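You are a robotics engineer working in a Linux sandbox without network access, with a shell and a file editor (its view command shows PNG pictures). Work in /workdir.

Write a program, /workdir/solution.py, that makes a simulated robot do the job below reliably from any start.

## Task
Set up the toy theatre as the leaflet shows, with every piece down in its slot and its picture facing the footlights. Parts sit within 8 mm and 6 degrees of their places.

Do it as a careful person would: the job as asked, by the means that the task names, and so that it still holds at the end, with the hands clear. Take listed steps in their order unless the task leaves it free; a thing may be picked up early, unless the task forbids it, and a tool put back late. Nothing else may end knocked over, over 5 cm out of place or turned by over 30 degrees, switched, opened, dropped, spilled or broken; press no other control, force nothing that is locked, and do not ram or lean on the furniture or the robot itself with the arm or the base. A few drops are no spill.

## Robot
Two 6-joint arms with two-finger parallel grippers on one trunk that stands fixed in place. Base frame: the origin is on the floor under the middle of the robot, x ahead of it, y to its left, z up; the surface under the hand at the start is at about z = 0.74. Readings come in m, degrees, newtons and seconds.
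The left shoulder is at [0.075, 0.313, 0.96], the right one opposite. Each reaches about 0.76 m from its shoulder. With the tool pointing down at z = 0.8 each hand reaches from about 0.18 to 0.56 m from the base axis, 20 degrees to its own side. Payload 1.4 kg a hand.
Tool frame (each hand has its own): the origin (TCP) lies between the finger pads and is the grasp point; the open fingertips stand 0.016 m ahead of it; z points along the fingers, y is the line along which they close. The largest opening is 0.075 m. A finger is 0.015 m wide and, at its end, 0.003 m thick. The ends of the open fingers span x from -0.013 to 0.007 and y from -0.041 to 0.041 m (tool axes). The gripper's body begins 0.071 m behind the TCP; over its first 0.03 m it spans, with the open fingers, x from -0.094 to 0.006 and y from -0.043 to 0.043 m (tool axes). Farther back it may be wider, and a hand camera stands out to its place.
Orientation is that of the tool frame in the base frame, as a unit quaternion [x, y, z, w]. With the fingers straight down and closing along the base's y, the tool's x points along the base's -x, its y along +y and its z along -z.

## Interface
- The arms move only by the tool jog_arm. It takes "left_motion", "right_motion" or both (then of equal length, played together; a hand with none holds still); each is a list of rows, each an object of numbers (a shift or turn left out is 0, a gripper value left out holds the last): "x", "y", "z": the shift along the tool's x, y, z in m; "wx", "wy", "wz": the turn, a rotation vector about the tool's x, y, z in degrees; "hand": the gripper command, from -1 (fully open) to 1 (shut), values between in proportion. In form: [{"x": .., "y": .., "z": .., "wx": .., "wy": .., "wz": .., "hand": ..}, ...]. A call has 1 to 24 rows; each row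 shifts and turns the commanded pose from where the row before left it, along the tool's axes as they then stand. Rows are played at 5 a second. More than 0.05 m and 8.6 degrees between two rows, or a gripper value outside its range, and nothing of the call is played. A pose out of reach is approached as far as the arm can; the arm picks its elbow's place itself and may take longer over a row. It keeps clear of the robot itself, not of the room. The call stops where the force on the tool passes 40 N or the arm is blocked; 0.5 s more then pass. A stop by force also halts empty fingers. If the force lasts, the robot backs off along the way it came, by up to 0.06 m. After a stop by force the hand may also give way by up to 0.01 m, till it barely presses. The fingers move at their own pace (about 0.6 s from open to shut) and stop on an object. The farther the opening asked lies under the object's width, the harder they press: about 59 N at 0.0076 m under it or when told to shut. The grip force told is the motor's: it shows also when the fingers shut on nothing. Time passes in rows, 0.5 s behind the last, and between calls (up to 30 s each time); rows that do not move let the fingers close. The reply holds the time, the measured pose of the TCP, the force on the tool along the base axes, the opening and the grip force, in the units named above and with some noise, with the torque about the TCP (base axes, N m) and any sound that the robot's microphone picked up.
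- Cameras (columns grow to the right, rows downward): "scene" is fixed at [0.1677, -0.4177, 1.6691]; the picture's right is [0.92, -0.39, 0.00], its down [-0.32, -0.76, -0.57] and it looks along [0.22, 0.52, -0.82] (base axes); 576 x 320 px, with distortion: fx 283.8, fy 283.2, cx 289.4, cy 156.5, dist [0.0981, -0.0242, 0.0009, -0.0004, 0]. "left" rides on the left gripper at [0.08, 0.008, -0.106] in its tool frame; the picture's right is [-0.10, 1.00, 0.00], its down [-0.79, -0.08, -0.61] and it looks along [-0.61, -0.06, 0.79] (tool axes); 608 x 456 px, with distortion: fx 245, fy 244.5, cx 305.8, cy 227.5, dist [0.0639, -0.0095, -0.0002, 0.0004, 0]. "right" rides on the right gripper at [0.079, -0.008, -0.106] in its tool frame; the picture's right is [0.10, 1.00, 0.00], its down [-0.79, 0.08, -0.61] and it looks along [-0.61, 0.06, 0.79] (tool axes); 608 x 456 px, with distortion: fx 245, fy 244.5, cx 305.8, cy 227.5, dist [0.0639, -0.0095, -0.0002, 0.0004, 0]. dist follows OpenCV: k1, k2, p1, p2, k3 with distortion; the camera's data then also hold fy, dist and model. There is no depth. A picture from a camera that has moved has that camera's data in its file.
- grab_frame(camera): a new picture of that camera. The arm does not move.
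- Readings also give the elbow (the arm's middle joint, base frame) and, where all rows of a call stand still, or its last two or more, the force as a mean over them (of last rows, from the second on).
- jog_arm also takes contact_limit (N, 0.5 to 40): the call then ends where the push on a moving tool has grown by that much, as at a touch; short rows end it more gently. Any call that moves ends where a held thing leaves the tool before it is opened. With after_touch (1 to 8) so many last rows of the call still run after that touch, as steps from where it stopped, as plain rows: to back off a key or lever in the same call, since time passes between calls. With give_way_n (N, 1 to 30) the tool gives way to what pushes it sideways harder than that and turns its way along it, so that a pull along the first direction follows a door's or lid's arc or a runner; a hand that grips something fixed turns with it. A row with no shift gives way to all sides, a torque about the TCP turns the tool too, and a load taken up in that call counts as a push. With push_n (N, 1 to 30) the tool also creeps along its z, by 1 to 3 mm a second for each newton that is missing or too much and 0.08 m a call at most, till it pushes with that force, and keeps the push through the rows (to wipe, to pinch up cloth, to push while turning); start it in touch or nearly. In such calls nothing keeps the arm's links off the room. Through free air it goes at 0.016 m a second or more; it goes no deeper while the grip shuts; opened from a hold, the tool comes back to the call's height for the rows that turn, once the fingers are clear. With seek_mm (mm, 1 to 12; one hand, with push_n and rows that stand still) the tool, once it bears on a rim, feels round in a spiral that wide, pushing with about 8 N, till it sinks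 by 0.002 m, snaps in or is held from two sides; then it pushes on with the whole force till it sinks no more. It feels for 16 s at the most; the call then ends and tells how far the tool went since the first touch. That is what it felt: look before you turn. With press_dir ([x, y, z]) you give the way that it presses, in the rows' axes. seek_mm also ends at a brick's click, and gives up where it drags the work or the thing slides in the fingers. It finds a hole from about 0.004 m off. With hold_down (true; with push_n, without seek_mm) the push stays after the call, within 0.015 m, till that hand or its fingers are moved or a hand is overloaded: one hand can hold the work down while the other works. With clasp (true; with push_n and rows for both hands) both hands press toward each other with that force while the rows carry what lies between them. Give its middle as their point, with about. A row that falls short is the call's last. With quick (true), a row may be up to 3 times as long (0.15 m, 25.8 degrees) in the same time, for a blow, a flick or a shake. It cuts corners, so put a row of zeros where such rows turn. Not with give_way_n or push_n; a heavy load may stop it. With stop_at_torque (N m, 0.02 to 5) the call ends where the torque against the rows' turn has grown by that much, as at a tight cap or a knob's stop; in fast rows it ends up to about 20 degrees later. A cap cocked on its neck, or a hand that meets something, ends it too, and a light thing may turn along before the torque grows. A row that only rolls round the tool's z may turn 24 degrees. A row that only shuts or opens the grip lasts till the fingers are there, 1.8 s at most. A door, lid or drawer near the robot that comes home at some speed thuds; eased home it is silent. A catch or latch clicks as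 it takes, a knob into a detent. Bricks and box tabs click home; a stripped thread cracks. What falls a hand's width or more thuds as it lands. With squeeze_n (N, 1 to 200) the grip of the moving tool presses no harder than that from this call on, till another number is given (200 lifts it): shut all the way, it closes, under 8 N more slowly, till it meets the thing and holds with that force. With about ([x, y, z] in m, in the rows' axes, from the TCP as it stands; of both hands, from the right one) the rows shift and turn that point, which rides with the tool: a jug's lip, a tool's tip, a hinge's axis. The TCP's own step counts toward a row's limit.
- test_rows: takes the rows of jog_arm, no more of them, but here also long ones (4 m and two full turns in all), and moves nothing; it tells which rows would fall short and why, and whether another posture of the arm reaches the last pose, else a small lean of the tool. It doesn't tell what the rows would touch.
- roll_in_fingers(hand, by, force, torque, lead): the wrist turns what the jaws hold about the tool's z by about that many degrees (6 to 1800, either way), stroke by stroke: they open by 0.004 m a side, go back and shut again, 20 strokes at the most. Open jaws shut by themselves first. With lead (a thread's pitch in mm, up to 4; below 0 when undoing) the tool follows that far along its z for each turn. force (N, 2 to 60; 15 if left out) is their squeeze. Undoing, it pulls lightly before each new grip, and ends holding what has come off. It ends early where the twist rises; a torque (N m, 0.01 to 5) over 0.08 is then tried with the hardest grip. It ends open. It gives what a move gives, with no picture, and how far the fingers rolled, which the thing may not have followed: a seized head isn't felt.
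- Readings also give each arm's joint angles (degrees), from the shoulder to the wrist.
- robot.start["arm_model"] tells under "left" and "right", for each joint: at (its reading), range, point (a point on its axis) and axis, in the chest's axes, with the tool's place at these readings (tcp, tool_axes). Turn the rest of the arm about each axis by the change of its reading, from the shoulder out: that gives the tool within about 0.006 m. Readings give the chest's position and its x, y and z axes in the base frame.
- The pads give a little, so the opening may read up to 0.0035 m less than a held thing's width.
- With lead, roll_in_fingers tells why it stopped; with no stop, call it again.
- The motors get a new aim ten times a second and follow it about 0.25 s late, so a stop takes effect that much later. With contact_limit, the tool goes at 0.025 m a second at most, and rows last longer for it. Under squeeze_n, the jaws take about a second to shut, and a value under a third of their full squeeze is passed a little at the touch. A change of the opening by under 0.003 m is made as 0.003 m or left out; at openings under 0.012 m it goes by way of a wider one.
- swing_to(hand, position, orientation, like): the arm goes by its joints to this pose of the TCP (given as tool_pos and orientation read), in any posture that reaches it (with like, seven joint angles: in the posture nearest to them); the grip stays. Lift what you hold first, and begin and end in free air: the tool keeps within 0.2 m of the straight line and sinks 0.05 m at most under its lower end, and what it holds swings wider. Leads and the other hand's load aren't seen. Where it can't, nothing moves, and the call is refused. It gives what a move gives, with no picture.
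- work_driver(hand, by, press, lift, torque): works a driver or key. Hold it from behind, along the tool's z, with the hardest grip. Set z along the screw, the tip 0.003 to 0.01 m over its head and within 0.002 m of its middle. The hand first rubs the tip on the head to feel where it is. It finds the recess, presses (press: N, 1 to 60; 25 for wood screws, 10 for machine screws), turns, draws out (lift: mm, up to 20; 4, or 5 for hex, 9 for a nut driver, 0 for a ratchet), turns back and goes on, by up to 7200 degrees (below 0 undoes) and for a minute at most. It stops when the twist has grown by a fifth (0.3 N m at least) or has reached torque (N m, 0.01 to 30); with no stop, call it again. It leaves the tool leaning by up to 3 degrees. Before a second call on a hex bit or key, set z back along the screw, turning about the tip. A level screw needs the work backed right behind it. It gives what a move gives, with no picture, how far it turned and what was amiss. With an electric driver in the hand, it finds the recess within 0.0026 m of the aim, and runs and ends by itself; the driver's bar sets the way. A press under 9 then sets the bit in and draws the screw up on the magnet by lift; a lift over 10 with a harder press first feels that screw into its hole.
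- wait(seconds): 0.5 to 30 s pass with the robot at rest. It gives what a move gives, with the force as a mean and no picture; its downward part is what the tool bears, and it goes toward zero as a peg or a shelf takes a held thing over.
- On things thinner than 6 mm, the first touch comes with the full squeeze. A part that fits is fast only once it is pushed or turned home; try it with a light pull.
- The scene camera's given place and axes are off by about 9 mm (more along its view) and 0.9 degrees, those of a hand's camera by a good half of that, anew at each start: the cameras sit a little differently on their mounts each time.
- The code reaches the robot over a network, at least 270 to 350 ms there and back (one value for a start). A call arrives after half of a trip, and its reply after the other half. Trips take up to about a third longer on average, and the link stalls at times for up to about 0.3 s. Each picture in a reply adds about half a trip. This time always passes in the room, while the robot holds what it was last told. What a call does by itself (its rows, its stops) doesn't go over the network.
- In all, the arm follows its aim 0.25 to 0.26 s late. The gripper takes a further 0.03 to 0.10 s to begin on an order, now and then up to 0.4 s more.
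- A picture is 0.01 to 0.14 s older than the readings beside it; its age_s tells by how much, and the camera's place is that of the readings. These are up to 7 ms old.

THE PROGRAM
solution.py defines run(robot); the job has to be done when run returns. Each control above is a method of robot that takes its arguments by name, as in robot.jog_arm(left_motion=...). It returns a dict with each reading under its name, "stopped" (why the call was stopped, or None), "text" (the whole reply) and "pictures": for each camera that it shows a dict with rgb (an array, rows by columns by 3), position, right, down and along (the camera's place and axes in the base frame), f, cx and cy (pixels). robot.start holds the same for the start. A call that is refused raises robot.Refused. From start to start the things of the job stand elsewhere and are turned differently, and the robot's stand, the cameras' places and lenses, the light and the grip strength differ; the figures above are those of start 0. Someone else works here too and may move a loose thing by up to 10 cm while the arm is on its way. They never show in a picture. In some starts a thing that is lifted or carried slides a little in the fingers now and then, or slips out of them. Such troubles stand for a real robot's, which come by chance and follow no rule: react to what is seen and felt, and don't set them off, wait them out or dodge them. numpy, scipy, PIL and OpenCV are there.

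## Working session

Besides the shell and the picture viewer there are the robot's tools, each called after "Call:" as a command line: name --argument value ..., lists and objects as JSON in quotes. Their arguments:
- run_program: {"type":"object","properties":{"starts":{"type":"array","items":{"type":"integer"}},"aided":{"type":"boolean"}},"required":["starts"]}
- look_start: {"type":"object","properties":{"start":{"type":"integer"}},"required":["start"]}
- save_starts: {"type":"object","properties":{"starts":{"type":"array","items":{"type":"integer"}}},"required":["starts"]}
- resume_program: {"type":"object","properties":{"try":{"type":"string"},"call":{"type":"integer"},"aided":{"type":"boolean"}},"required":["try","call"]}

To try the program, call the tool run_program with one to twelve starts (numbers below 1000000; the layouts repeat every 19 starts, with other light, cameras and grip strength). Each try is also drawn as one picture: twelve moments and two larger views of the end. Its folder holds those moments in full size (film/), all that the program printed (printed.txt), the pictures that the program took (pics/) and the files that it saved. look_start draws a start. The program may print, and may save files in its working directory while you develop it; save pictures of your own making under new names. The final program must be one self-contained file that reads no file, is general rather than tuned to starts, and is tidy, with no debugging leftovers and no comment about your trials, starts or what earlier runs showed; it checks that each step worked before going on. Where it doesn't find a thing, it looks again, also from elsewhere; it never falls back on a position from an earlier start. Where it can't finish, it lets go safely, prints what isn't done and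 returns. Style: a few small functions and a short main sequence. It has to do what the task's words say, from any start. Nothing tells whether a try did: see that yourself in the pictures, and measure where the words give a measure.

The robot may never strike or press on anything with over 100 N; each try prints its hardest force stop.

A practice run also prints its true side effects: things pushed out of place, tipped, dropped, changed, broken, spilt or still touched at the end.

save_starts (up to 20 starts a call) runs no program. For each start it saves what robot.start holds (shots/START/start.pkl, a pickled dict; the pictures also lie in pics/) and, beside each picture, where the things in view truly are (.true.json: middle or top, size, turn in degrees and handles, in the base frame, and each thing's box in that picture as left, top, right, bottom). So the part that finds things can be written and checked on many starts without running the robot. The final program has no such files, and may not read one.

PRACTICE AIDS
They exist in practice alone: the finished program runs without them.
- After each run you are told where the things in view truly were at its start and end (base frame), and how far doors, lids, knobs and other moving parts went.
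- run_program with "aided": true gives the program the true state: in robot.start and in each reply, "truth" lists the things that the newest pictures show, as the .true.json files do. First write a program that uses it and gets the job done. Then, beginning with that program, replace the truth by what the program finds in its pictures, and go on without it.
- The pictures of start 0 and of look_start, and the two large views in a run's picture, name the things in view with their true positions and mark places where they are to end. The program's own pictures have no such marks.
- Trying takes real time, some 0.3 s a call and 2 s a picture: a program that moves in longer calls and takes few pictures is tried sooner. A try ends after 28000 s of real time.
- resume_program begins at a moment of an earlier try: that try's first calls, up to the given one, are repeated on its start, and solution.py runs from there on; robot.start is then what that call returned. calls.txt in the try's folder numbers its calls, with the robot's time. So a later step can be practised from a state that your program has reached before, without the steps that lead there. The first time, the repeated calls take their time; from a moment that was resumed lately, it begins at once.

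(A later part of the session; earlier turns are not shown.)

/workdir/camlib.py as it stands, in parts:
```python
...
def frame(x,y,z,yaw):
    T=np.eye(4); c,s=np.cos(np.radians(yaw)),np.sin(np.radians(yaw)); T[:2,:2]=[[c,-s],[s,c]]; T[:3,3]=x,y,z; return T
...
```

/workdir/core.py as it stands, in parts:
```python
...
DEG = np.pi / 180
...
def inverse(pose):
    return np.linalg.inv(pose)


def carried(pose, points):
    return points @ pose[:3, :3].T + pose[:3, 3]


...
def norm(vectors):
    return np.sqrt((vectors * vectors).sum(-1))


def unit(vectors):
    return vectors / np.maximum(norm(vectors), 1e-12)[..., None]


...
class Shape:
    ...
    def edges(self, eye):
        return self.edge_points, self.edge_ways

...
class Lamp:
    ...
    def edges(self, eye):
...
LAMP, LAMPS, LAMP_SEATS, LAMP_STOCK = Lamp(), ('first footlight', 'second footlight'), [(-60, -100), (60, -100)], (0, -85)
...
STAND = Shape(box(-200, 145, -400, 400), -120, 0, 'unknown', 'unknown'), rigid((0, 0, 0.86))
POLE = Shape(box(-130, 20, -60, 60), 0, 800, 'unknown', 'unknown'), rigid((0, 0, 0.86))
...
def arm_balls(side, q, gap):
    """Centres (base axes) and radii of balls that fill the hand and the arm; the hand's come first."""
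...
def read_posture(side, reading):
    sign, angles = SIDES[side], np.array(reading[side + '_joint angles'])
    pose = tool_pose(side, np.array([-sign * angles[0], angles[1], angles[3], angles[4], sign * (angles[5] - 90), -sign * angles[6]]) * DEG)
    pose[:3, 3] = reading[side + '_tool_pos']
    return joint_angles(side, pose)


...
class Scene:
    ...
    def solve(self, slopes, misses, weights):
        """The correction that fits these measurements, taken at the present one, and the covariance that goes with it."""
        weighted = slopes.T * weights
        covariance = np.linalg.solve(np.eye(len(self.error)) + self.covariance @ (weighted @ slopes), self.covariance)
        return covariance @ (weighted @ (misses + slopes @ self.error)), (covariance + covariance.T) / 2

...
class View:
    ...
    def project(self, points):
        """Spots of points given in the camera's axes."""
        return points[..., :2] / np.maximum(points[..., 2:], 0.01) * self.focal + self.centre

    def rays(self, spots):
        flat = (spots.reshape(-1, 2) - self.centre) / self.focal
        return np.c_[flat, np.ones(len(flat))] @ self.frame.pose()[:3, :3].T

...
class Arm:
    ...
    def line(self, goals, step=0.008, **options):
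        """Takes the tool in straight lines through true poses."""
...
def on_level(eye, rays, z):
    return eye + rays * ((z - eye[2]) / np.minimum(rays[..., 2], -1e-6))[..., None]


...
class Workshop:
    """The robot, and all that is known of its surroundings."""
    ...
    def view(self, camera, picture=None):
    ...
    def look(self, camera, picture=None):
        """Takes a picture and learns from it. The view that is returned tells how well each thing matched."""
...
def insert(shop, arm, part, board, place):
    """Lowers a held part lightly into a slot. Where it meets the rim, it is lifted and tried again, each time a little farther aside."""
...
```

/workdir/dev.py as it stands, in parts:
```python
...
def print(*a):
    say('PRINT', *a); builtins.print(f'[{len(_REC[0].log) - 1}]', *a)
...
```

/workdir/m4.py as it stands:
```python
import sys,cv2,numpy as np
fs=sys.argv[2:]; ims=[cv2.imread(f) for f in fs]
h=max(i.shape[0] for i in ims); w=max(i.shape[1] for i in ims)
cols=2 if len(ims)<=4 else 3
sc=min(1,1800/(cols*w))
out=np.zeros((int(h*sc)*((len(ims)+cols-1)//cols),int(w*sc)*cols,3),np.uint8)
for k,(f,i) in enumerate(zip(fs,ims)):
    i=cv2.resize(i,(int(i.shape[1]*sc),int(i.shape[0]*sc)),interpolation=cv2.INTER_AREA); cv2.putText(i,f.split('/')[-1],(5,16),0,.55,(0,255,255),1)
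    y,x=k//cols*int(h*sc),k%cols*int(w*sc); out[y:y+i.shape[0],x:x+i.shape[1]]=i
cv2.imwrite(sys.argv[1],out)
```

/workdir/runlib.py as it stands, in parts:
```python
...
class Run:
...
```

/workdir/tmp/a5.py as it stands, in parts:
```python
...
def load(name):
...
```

View /workdir/tmp/m.jpg

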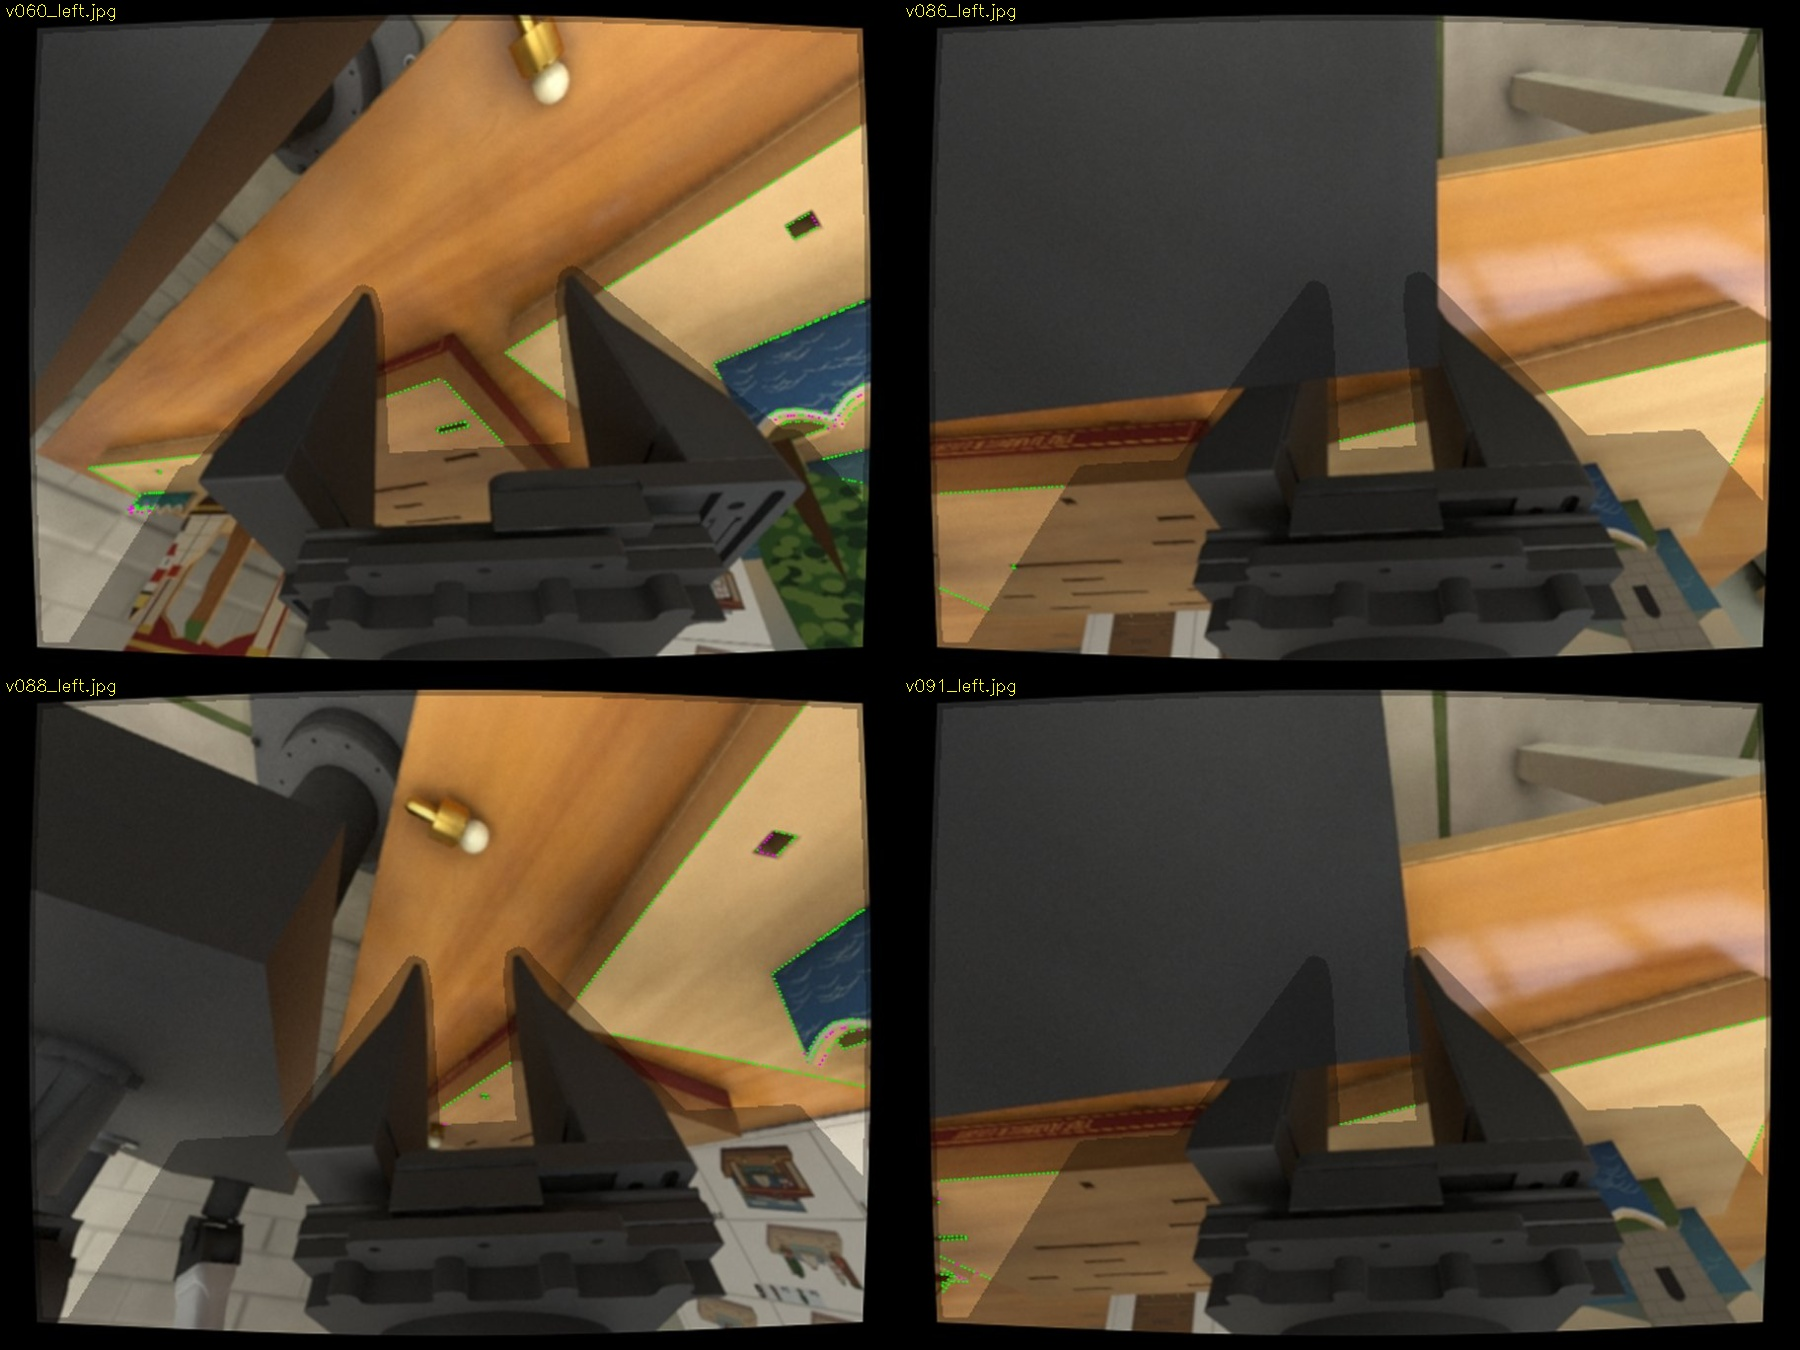

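```bash
cd /workdir && cat truthlib.py; ls shots/15/pics; python3 - <<'E'
import json,glob
for f in glob.glob('shots/15/pics/*scene*.true.json'):
    for t in json.load(open(f))['things']:
        print({k:t[k] for k in t if k!='box'})
E
```

```text
"""A workshop filled from the truth of a saved start (planning tests)."""
import pickle, json, numpy as np
from types import SimpleNamespace
def things_of(s):
    T={}
    for c in ('scene','left','right'):
        for x in json.load(open(f'/workdir/shots/{s}/pics/000_{c}.true.json'))['things']: T[x['name'],tuple(x['centre'])]=x
    return list(T.values())
def fill(g,shop,s,lamp_turn=0):
    T=things_of(s)
    for x in T:
        name={'theatre stage':'stage','scenery holder':'left holder' if x['centre'][1]>0 else 'right holder'}.get(x['name'])
        if name: shop.found(g.put_loose(shop.scene,name,g.board_pose(name,*x['centre'][:2],x['yaw']*g.DEG)))
    lamps(g,shop,s,lamp_turn)
def lamps(g,shop,s,lamp_turn=0):
    T=things_of(s)
    L=[x for x in T if 'foot' in x['name']]
    if len(L)<2: L.append(dict(centre=[.485,.381,.76]))
    for n,x in zip(g.LAMPS,L):
        c=x['centre']
        g.put_loose(shop.scene,n,g.rigid((c[0],c[1],g.TABLE_Z+g.LAMP.PEG),(np.pi/2,0,0)) if c[2]>.757 else g.rigid(c,(0,0,(x['yaw']+lamp_turn)*g.DEG))@g.rigid((0,-.006,0)))
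def shop_for(g,s,**k):
    start=pickle.load(open(f'/workdir/shots/{s}/start.pkl','rb'))
    shop=g.Workshop(SimpleNamespace(start=start))
    for c in ('scene','left','right'): shop.look(c,start['pictures'][c])
    leaflet=shop.things['leaflet'].pose() if 'leaflet' in shop.things else None
    shop=g.Workshop(SimpleNamespace(start=start)); fill(g,shop,s,**k)
    if leaflet is not None: shop.found(g.put_loose(shop.scene,'leaflet',leaflet))
    return shop
000_left.json
000_left.png
000_left.true.json
000_right.json
000_right.png
000_right.true.json
000_scene.json
000_scene.png
000_scene.true.json
{'name': 'theatre stage', 'centre': [0.409, 0.156, 0.764], 'size': [0.28, 0.235, 0.048], 'yaw': -93.0, 'tilt': 0, 'foot_top_z': [0.74, 0.788]}
{'name': 'blue wave cutout', 'centre': [0.36, 0.489, 0.786], 'size': [0.116, 0.005, 0.072], 'yaw': -78.0, 'tilt': 0, 'foot_top_z': [0.75, 0.822]}
{'name': 'ship cutout', 'centre': [0.356, -0.113, 0.81], 'size': [0.09, 0.005, 0.12], 'yaw': -103.0, 'tilt': 0, 'foot_top_z': [0.75, 0.87]}
{'name': 'teal wave cutout', 'centre': [0.327, -0.239, 0.775], 'size': [0.132, 0.005, 0.051], 'yaw': -103.0, 'tilt': 0, 'foot_top_z': [0.75, 0.801]}
{'name': 'lighthouse cutout', 'centre': [0.385, -0.252, 0.829], 'size': [0.054, 0.005, 0.158], 'yaw': -103.0, 'tilt': 0, 'foot_top_z': [0.75, 0.908]}
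{'name': 'castle cutout', 'centre': [0.406, 0.561, 0.826], 'size': [0.054, 0.005, 0.152], 'yaw': -78.0, 'tilt': 0, 'foot_top_z': [0.75, 0.902]}
{'name': 'tree cutout', 'centre': [0.431, 0.443, 0.834], 'size': [0.056, 0.005, 0.168], 'yaw': -78.0, 'tilt': 0, 'foot_top_z': [0.75, 0.918]}
{'name': 'cliff cutout', 'centre': [0.413, -0.135, 0.832], 'size': [0.054, 0.005, 0.164], 'yaw': -103.0, 'tilt': 0, 'foot_top_z': [0.75, 0.914]}
{'name': 'sky backdrop', 'centre': [0.477, 0.514, 0.841], 'size': [0.23, 0.005, 0.182], 'yaw': -78.0, 'tilt': 0, 'foot_top_z': [0.75, 0.932]}
{'name': 'theatre arch', 'centre': [0.457, -0.207, 0.858], 'size': [0.27, 0.005, 0.216], 'yaw': -103.0, 'tilt': 0, 'foot_top_z': [0.75, 0.966]}
{'name': 'brass footlight', 'centre': [0.235, 0.507, 0.749], 'size': [0.018, 0.018, 0.04], 'yaw': 108.0, 'tilt': 91, 'foot_top_z': [0.736, 0.761]}
{'name': 'brass footlight', 'centre': [0.585, 0.043, 0.76], 'size': [0.018, 0.018, 0.04], 'yaw': 34.0, 'tilt': 0, 'foot_top_z': [0.74, 0.78]}
{'name': 'scenery holder', 'centre': [0.37, -0.187, 0.756], 'size': [0.275, 0.22, 0.032], 'yaw': -103.0, 'tilt': 0, 'foot_top_z': [0.74, 0.772]}
{'name': 'scenery holder', 'centre': [0.389, 0.496, 0.756], 'size': [0.275, 0.22, 0.032], 'yaw': -78.0, 'tilt': 0, 'foot_top_z': [0.74, 0.772]}
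```

```bash
cd /workdir && cat > tmp/st.py <<'E'
import sys; sys.path.insert(0,'/workdir')
import core, numpy as np, cv2
from core import *
from runlib import Run
R=Run(sys.argv[1]); out=[]
for i in map(int,sys.argv[2:]):
    shop,cam,pic=R.shop(i,vars(core))
    v=shop.look(cam,pic)
    im=cv2.resize(np.uint8(np.clip(v.rgb*1.6,0,255)),None,fx=1.5,fy=1.5,interpolation=cv2.INTER_CUBIC)
    back=inverse(v.frame.pose())
    print(i,cam,np.round(v.frame.pose()[:3,3],3), {n:np.round(t.pose()[:3,3],3) for n,t in shop.things.items() if 'foot' in n})
    for shape,pose in (STAND,POLE):
        lo,hi=shape.low,shape.high
        C=np.array([[x,y,z] for x in (lo[0],hi[0]) for y in (lo[1],hi[1]) for z in (lo[2],hi[2])])
        for a in range(8):
            for b in range(a):
                if (C[a]!=C[b]).sum()==1:
                    p=carried(back@pose,np.linspace(C[a],C[b],600)); p=p[p[:,2]>0.012]
                    for s in v.project(p):
                        if np.abs(s).max()<3000: cv2.circle(im,(int(s[0]*1.5),int(s[1]*1.5)),1,(255,0,255),-1)
    for n,t in shop.things.items():
        if 'foot' in n:
            for s in v.project(carried(back@t.pose(),LAMP.edges((inverse(t.pose())@v.frame.pose())[:3,3])[0])): cv2.circle(im,(int(s[0]*1.5),int(s[1]*1.5)),1,(0,255,255),-1)
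    cv2.imwrite(f'tmp/s{i}.jpg',im[...,::-1]); out.append(f'tmp/s{i}.jpg')
import os; os.system('python3 m4.py tmp/m.jpg '+' '.join(out))
E
python3 tmp/st.py 015_start34 60 86 88 122
```

```text
60 left [0.187 0.429 0.928] {'first footlight': array([0.583, 0.042, 0.754])}
86 left [0.122 0.426 0.901] {'first footlight': array([0.304, 0.101, 0.788]), 'second footlight': array([0.191, 0.421, 0.749])}
88 left [0.19  0.514 0.91 ] {'first footlight': array([0.304, 0.101, 0.788])}
122 left [0.094 0.452 0.881] {'first footlight': array([0.305, 0.103, 0.788]), 'second footlight': array([0.192, 0.425, 0.749])}
```

View /workdir/tmp/m.jpg

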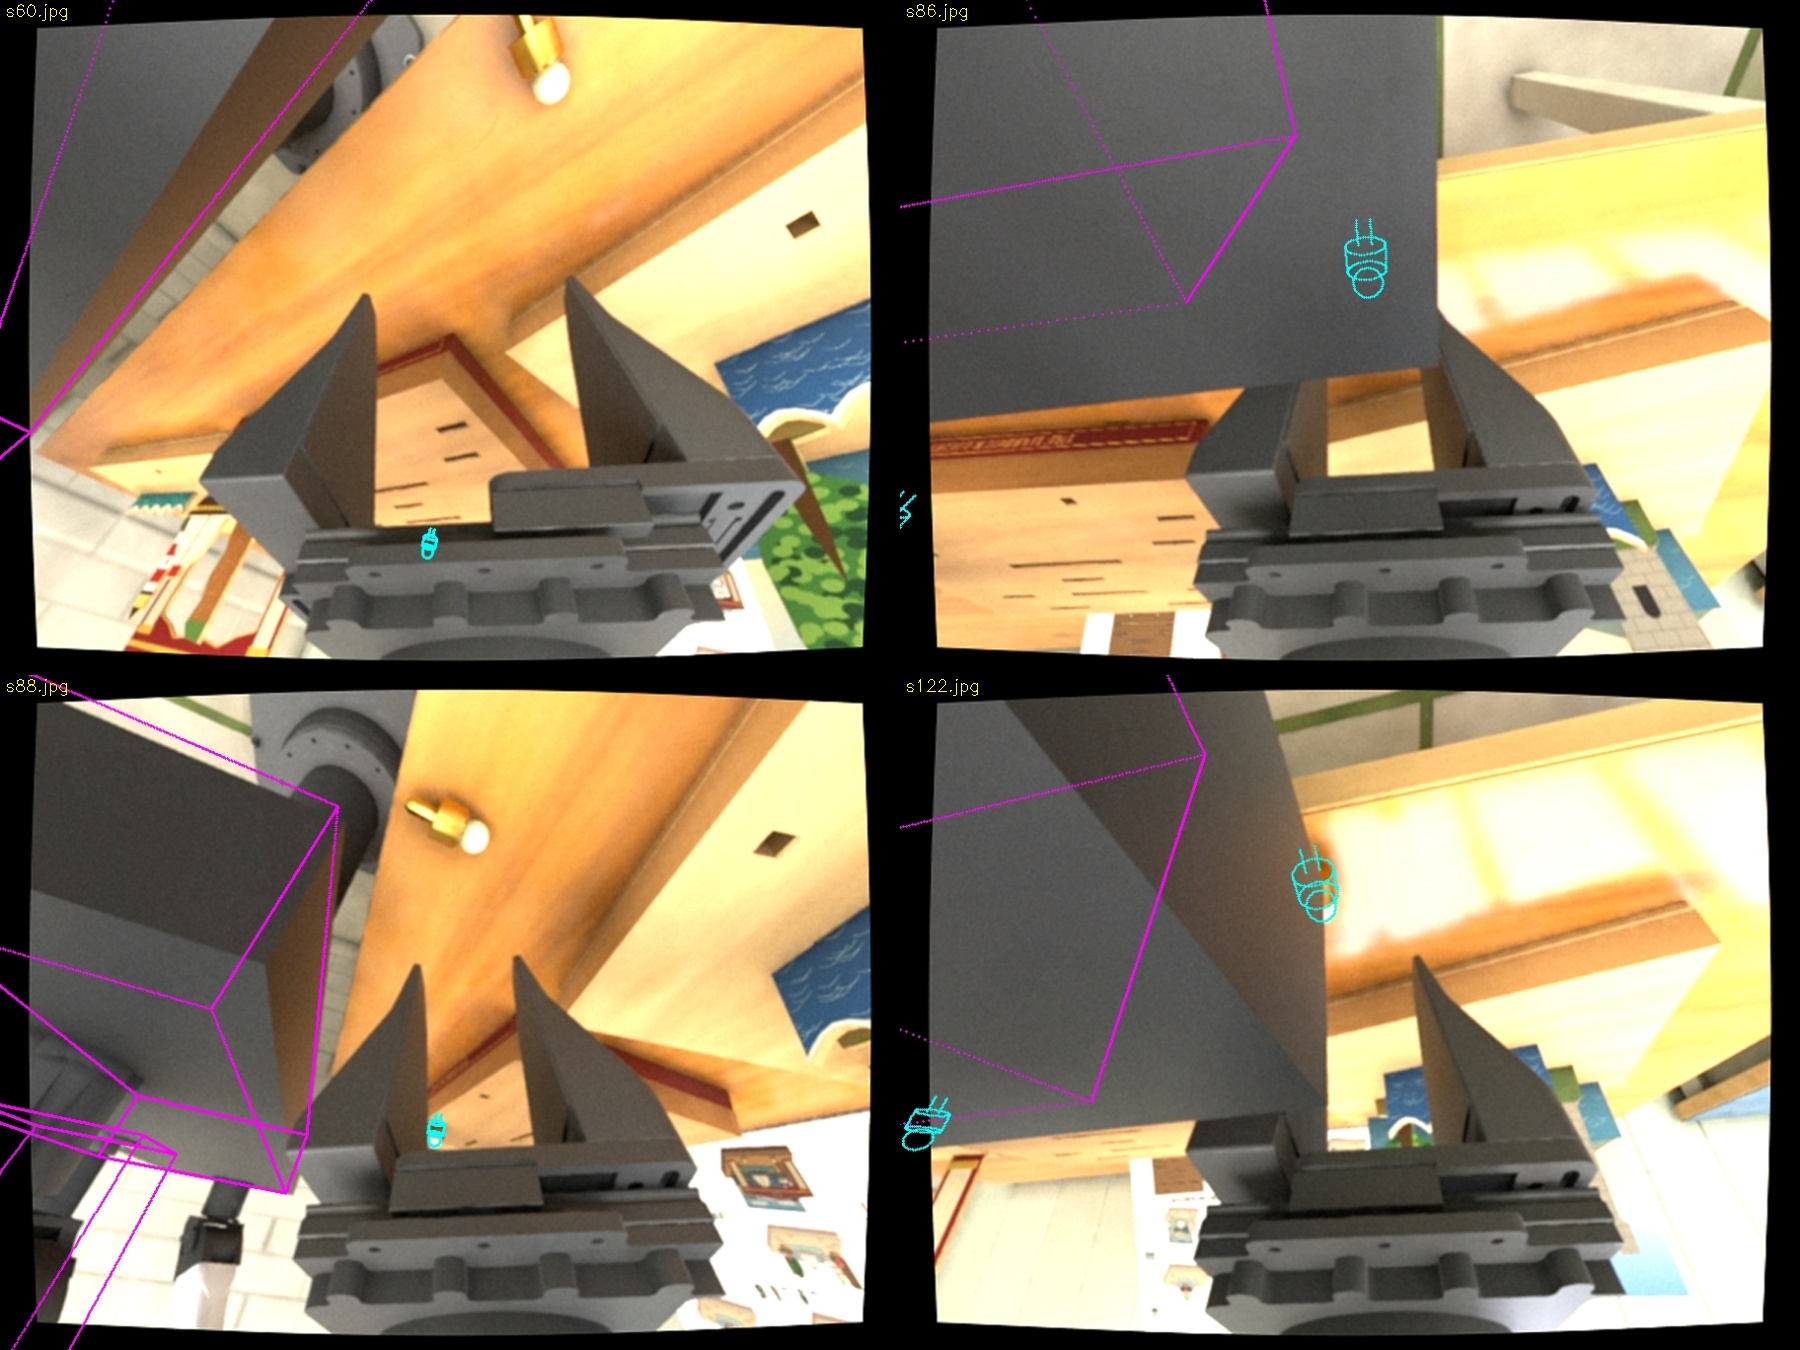

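```bash
cd /workdir && cat > tmp/st2.py <<'E'
import sys; sys.path.insert(0,'/workdir')
import core, numpy as np, cv2
from core import *
from runlib import Run
R=Run('015_start34'); V={}
for i in (60,86,88,122):
    shop,cam,pic=R.shop(i,vars(core)); V[i]=shop.look(cam,pic)
def ray(i,x,y):
    v=V[i]; k=1.5*900/912
    return v.frame.pose()[:3,3], unit(v.rays(np.array([[x/k,y/k]]))[0])
def tri(*obs):
    A=np.zeros((3,3)); b=np.zeros(3)
    for o in obs:
        e,d=ray(*o); P=np.eye(3)-np.outer(d,d); A+=P; b+=P@e
    p=np.linalg.solve(A,b); return p,[norm(np.cross(p-ray(*o)[0],ray(*o)[1])) for o in obs]
print(tri((86,537,368),(88,265,287),(122,427,428)))
e,d=ray(88,345,145)
for y in (0.42,0.43,0.44): print(e+d*(y-e[1])/d[1])
# table edge
for i,x,y in ((88,415,20),(88,335,370),(60,455,25),(60,40,455),(86,540,160),(86,850,105)):
    e,d=ray(i,x,y); print(i,on_level(e,d,0.74))
E
python3 tmp/st2.py; python3 tmp/st.py 015_start34 0 149 153 9 >/dev/null; ls runs/015_start34/film; sed -n 148,153p runs/015_start34/calls.txt | cut -c1-300
```

```text
(array([0.16329165, 0.43423538, 0.85895648]), [np.float64(0.0013592684586208239), np.float64(0.000624995105469377), np.float64(0.0015892341264615128)])
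[0.15761673 0.42       0.77621637]
[0.16102888 0.43       0.79045617]
[0.16444104 0.44       0.80469597]
88 [0.16896429 0.45570493 0.74      ]
88 [0.16589798 0.12640176 0.74      ]
60 [0.17162158 0.39953937 0.74      ]
60 [ 0.17495115 -0.50018104  0.74      ]
86 [0.16274949 0.4558675  0.74      ]
86 [0.16172089 0.57109453 0.74      ]
00_0s.png
01_36s.png
02_69s.png
03_95s.png
04_133s.png
05_176s.png
06_224s.png
07_287s.png
08_343s.png
09_415s.png
10_530s.png
11_629s.png
148 404.5 s jog_arm
149 404.8 s grab_frame
150 408.2 s jog_arm
151 414.5 s jog_arm
152 416.4 s jog_arm
153 416.7 s grab_frame
```

View /workdir/runs/015_start34/film.png

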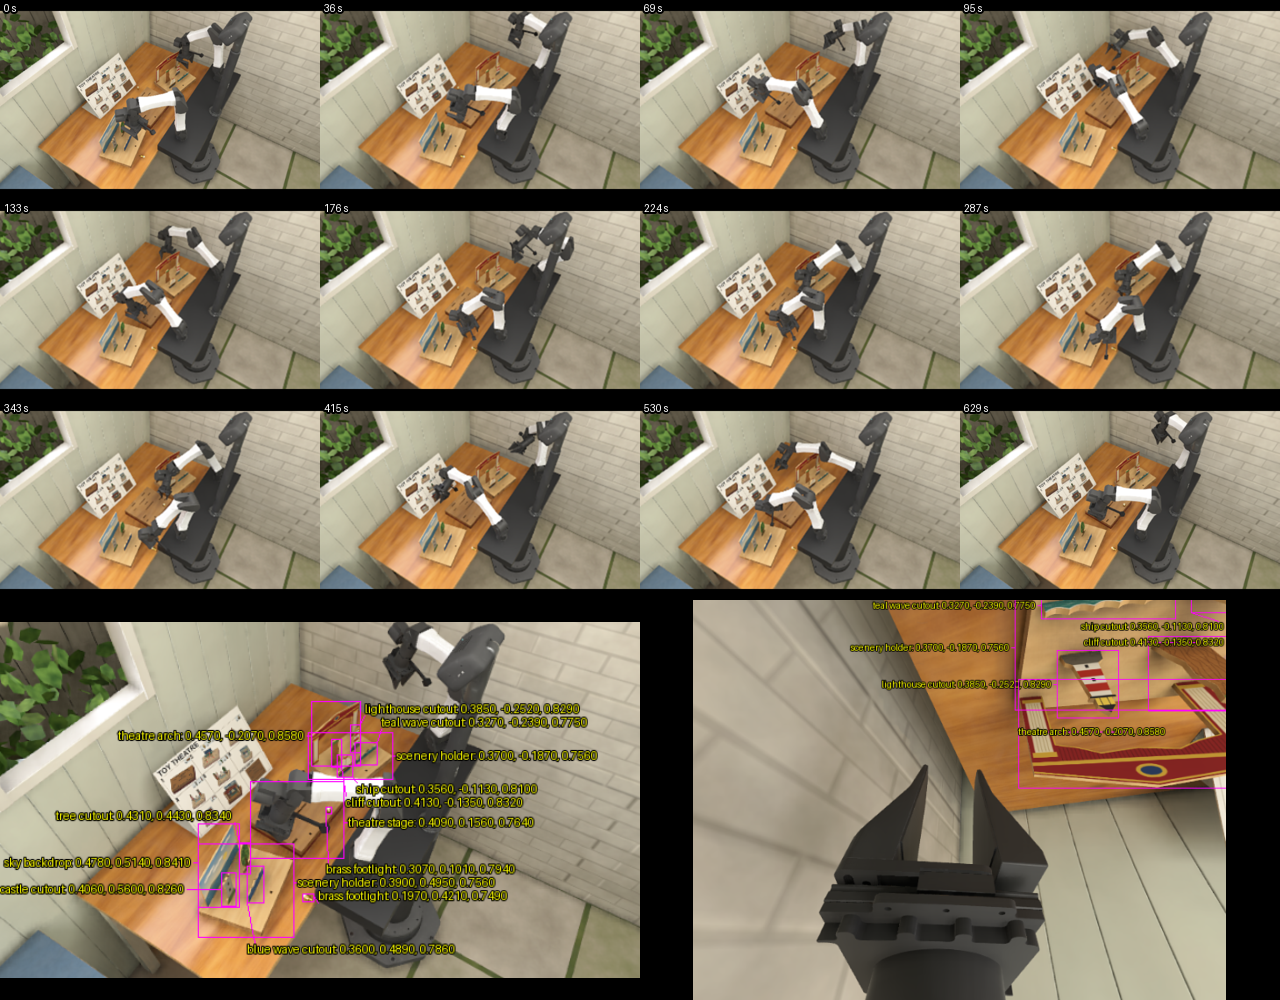

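```bash
cd /workdir && cat > tmp/st3.py <<'E'
import sys; sys.path.insert(0,'/workdir')
import core, numpy as np, cv2
np.set_printoptions(precision=3,suppress=True,linewidth=200)
from core import *
from runlib import Run
R=Run('015_start34')
for i in (124,150):
    r=R.L[i][2]; print(r['text'][:1500]); print(len(list(R.L[i][1].values())[0]))
    side='right' if i==150 else 'left'
    for j in (i-2,i):
        q=read_posture(side,R.L[j][2]); c,rad=arm_balls(side,q,.035)
        print(j,q/DEG,'min y',(c[:,1]-rad).min(),c[np.argmin(c[:,1]-rad)],'max x',(c[:,0]+rad).max(),'min z',(c[:,2]-rad).min(), 'min x',(c[:,0]-rad).min())
E
python3 tmp/st3.py; python3 m4.py tmp/m.jpg runs/015_start34/pics/000_scene.png runs/015_start34/v149_right.jpg runs/015_start34/v011_right.jpg runs/015_start34/v027_right.jpg
```

```text
time_s: 328.5
left_tool_pos: [0.1937, 0.4344, 0.8125]
left_orientation: [0.191, 0.969, -0.076, 0.137]
left_force: [-2.2, -3.8, 0.3]
left_moment: [0.04, 0.01, 0.03]
left_finger_gap: 0.035
left_finger_force: 0.0
left_joint angles: [-48.8, -1.7, 0.0, 146.7, 34.6, 71.9, -71.0]
left_elbow: [0.0679, 0.309, 1.224]
left hand out of reach, approached as far as the arm can: row 6 (row 6: the arm would meet the robot's body; short by 0.002 m and 4.0 degrees)
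right_tool_pos: [0.3029, 0.108, 0.891]
right_orientation: [0.734, -0.599, -0.237, -0.216]
right_force: [0.4, 0.0, 0.5]
right_moment: [0.02, 0.01, 0.02]
right_finger_gap: 0.0341
right_finger_force: 0.0
right_joint angles: [53.8, 29.1, 0.0, 92.2, 30.2, 64.8, -41.3]
right_elbow: [0.1471, -0.18, 1.1911]
left joints allow a turn about the tool's z of: [0.0, -110.0]
chest position: [0.0001, 0.0, 0.9601]
chest axes: [[1.0, 0.0, 0.0], [0.0, 1.0, 0.0], [0.0, 0.0, 1.0]]
11Traceback (most recent call last):
  File "/workdir/tmp/st3.py", line 11, in <module>
    q=read_posture(side,R.L[j][2]); c,rad=arm_balls(side,q,.035)
  File "/workdir/core.py", line 436, in read_posture
    sign, angles = SIDES[side], np.array(reading[side + '_joint angles'])
                                         ~~~~~~~^^^^^^^^^^^^^^^^^^^^^^^^
KeyError: 'left_joint angles'
```

View /workdir/tmp/m.jpg

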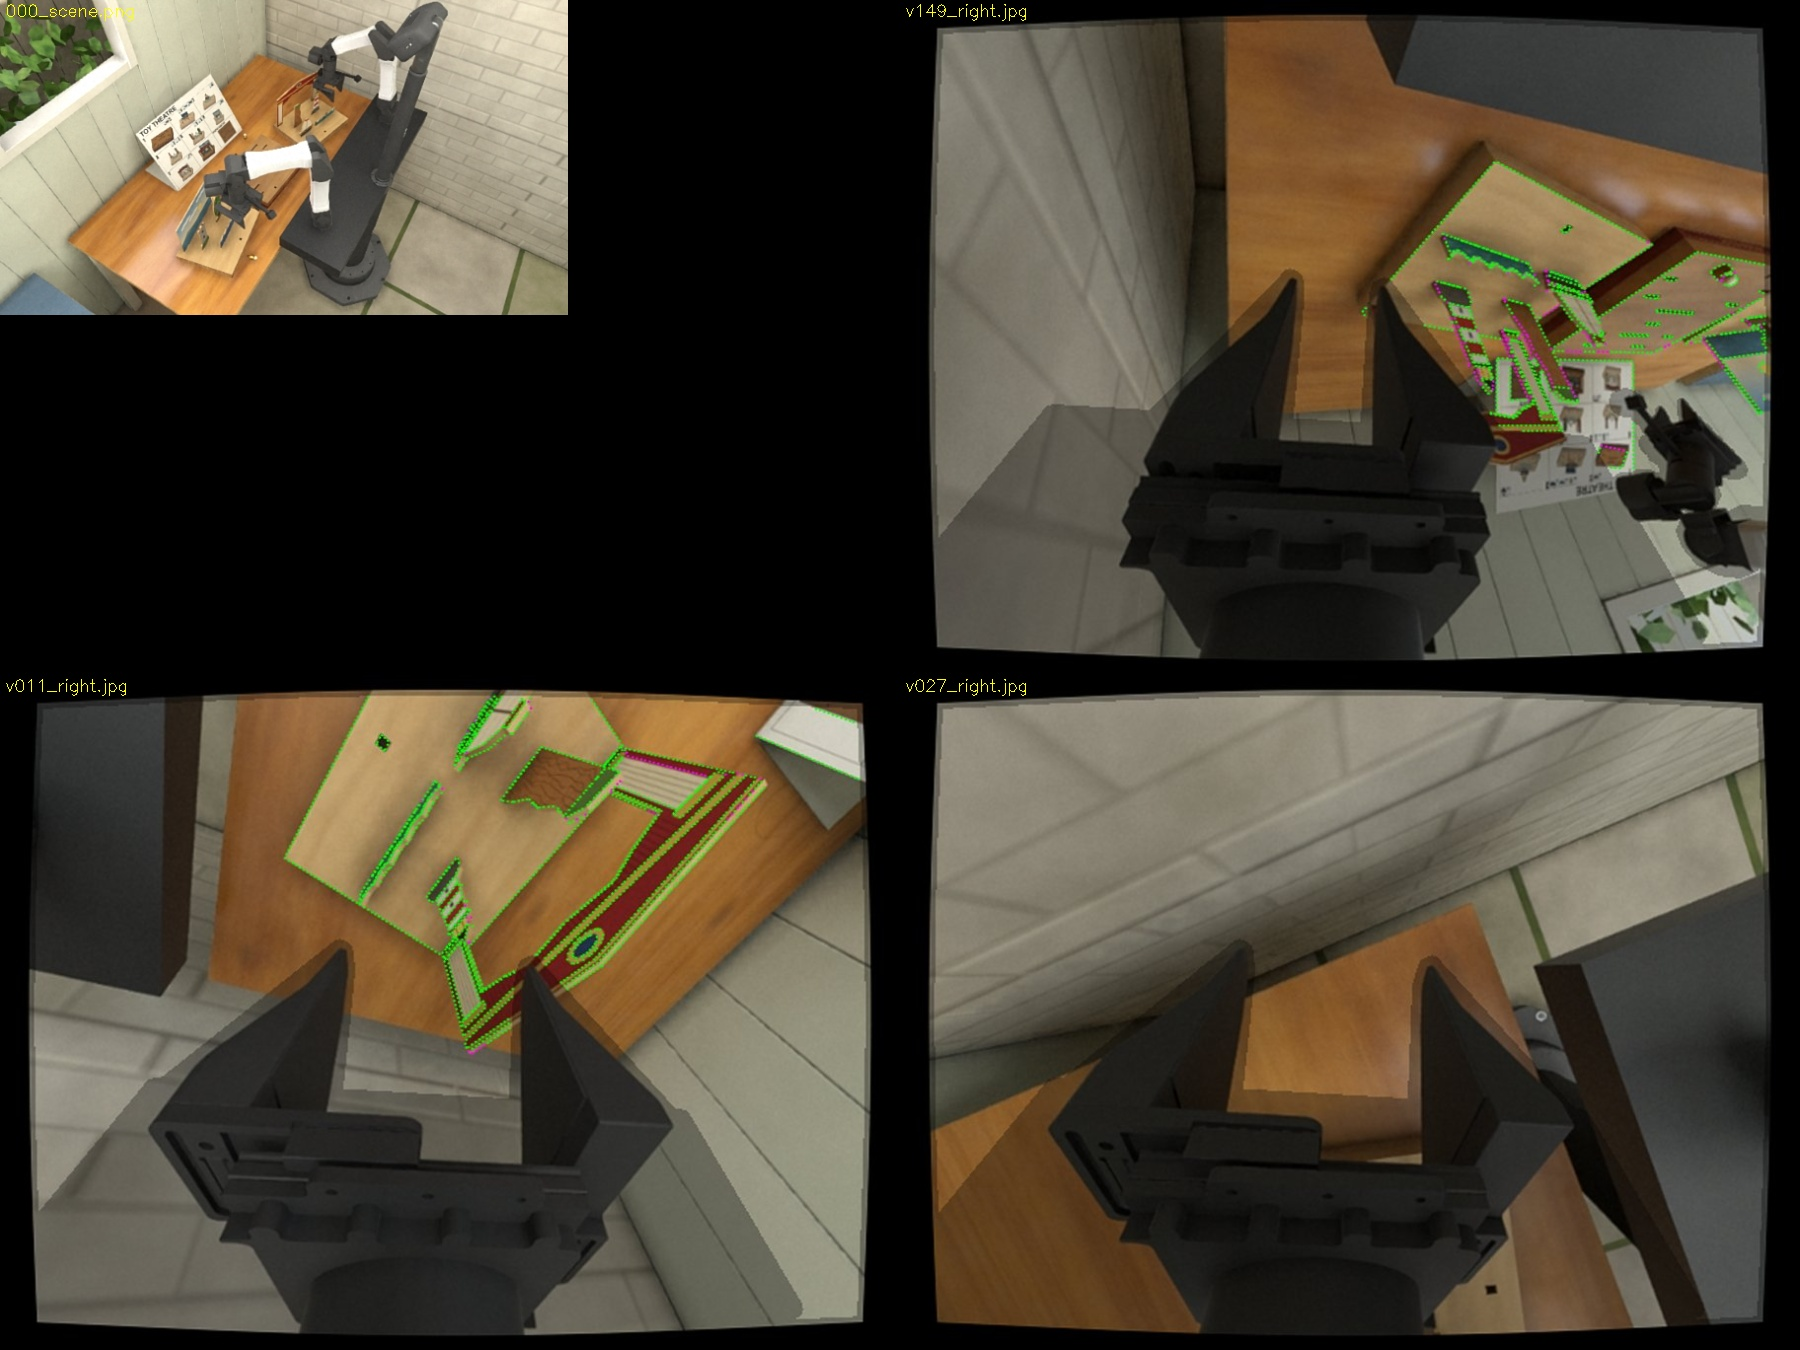

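```bash
cd /workdir && sed -i 's/for j in (i-2,i):/for j in (i,):/' tmp/st3.py && python3 tmp/st3.py | tail -24; cat > tmp/rect.py <<'E'
import sys; sys.path.insert(0,'/workdir')
import core, numpy as np, cv2, pickle
from core import *
tiles=[]
for s in range(19):
    st=pickle.load(open(f'shots/{s}/start.pkl','rb'))
    shop=Workshop(SimpleNamespace(start=st))
    for c in ('scene','left','right'): shop.look(c,st['pictures'][c])
    v=shop.view('scene',st['pictures']['scene'])
    X,Y=np.meshgrid(np.arange(1.0,0,-0.005),np.arange(1.0,-1.0,-0.005),indexing='ij')
    P=np.stack([X,Y,0*X+.74],-1); sp=v.project(carried(inverse(v.frame.pose()),P)).astype(np.float32)
    im=np.uint8(np.clip(cv2.remap(v.rgb,sp[...,0],sp[...,1],cv2.INTER_LINEAR),0,255))
    for y in (-0.6,0.6,0): cv2.line(im,(int((1-y)/.005),0),(int((1-y)/.005),200),(0,255,255),1)
    for x in (0.2,0.8): cv2.line(im,(0,int((1-x)/.005)),(400,int((1-x)/.005)),(0,255,255),1)
    cv2.putText(im,str(s),(5,20),0,.7,(255,0,255),2); tiles.append(im)
    print(s,np.round(v.frame.pose()[:3,3],2), np.round(shop.things['leaflet'].pose()[:3,3],3) if 'leaflet' in shop.things else None, np.round(shop.things['stage'].pose()[:3,3],3) if 'stage' in shop.things else None)
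tiles.append(0*tiles[0])
cv2.imwrite('tmp/m.jpg',np.vstack([np.hstack(tiles[i:i+4]) for i in range(0,20,4)])[...,::-1])
E
python3 tmp/rect.py
```

```text
left_tool_pos: [0.5664, 0.2889, 0.8988]
left_orientation: [-0.564, 0.662, 0.297, 0.395]
left_force: [-0.1, -0.1, -0.1]
left_moment: [-0.01, -0.02, 0.02]
left_finger_gap: 0.035
left_finger_force: 0.0
left_joint angles: [15.0, 59.4, 0.0, 44.1, 80.5, 149.1, 98.1]
left_elbow: [0.2988, 0.2361, 1.0951]
right_tool_pos: [0.2685, -0.4748, 0.9533]
right_orientation: [-0.145, 0.96, 0.129, 0.203]
right_force: [-0.3, -0.8, 0.8]
right_moment: [0.03, 0.01, 0.01]
right_finger_gap: 0.0341
right_finger_force: 0.1
right_joint angles: [-48.9, 3.4, 0.0, 107.2, 69.3, 62.2, -66.1]
right_elbow: [0.084, -0.3271, 1.2241]
right joints allow a turn about the tool's z of: [200.0, -50.0]
the right forearm leant on something, up to 28 N
chest position: [0.0001, 0.0, 0.9601]
chest axes: [[1.0, 0.0, 0.0], [0.0, 1.0, 0.0], [0.0, 0.0, 1.0]]
stops so far: 1
stopped in row 6 (right hand): the arm was blocked; the commanded pose is now the measured one
23
150 [-48.779   3.451 107.195  69.19   27.8   -65.964] min y -0.6106616402278808 [ 0.301 -0.576  1.12 ] max x 0.33800361573300974 min z 0.9149999999999999 min x 0.028179198156232044
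0 [ 0.17 -0.42  1.66] [0.607 0.155 0.743] [0.437 0.122 0.788]
1 [0.15 0.94 1.89] [0.693 0.237 0.74 ] [0.483 0.149 0.788]
2 [-0.08  0.87  2.29] [ 0.642 -0.142  0.742] [ 0.445 -0.051  0.788]
3 [-0.03  0.99  2.28] [0.704 0.122 0.741] [0.496 0.09  0.788]
4 [-0.23  0.96  2.22] [0.572 0.112 0.743] [0.407 0.062 0.788]
5 [ 0.16 -0.17  1.85] [ 0.644 -0.057  0.741] [ 0.429 -0.004  0.788]
6 [ 0.05 -0.01  1.48] [0.635 0.036 0.743] [ 0.402 -0.002  0.788]
7 [ 0.21 -0.55  1.7 ] [ 0.693 -0.137  0.742] [ 0.51  -0.057  0.788]
8 [-0.09  1.45  1.89] [0.703 0.168 0.742] [0.509 0.147 0.788]
9 [ 0.1  -0.49  1.74] [0.638 0.05  0.743] [0.443 0.065 0.788]
10 [ 0.19 -0.49  1.73] [0.68  0.005 0.743] [0.396 0.105 0.788]
11 [ 0.2  -0.51  1.75] [0.65  0.029 0.742] [0.464 0.001 0.788]
12 [ 0.03 -0.44  1.7 ] [0.692 0.147 0.741] [0.46  0.097 0.788]
13 [ 0.03 -0.01  1.46] [ 0.554 -0.093  0.744] [ 0.346 -0.033  0.788]
14 [-0.06  0.87  1.8 ] [0.704 0.022 0.743] [0.411 0.064 0.788]
15 [-0.08  0.81  1.45] [0.644 0.215 0.743] [0.408 0.159 0.788]
16 [0.13 0.16 1.88] [0.601 0.078 0.742] [0.438 0.056 0.788]
17 [ 0.18 -0.56  1.7 ] [0.698 0.055 0.743] [0.475 0.045 0.788]
18 [0.25 0.82 1.47] [0.655 0.141 0.741] [0.383 0.092 0.788]
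```

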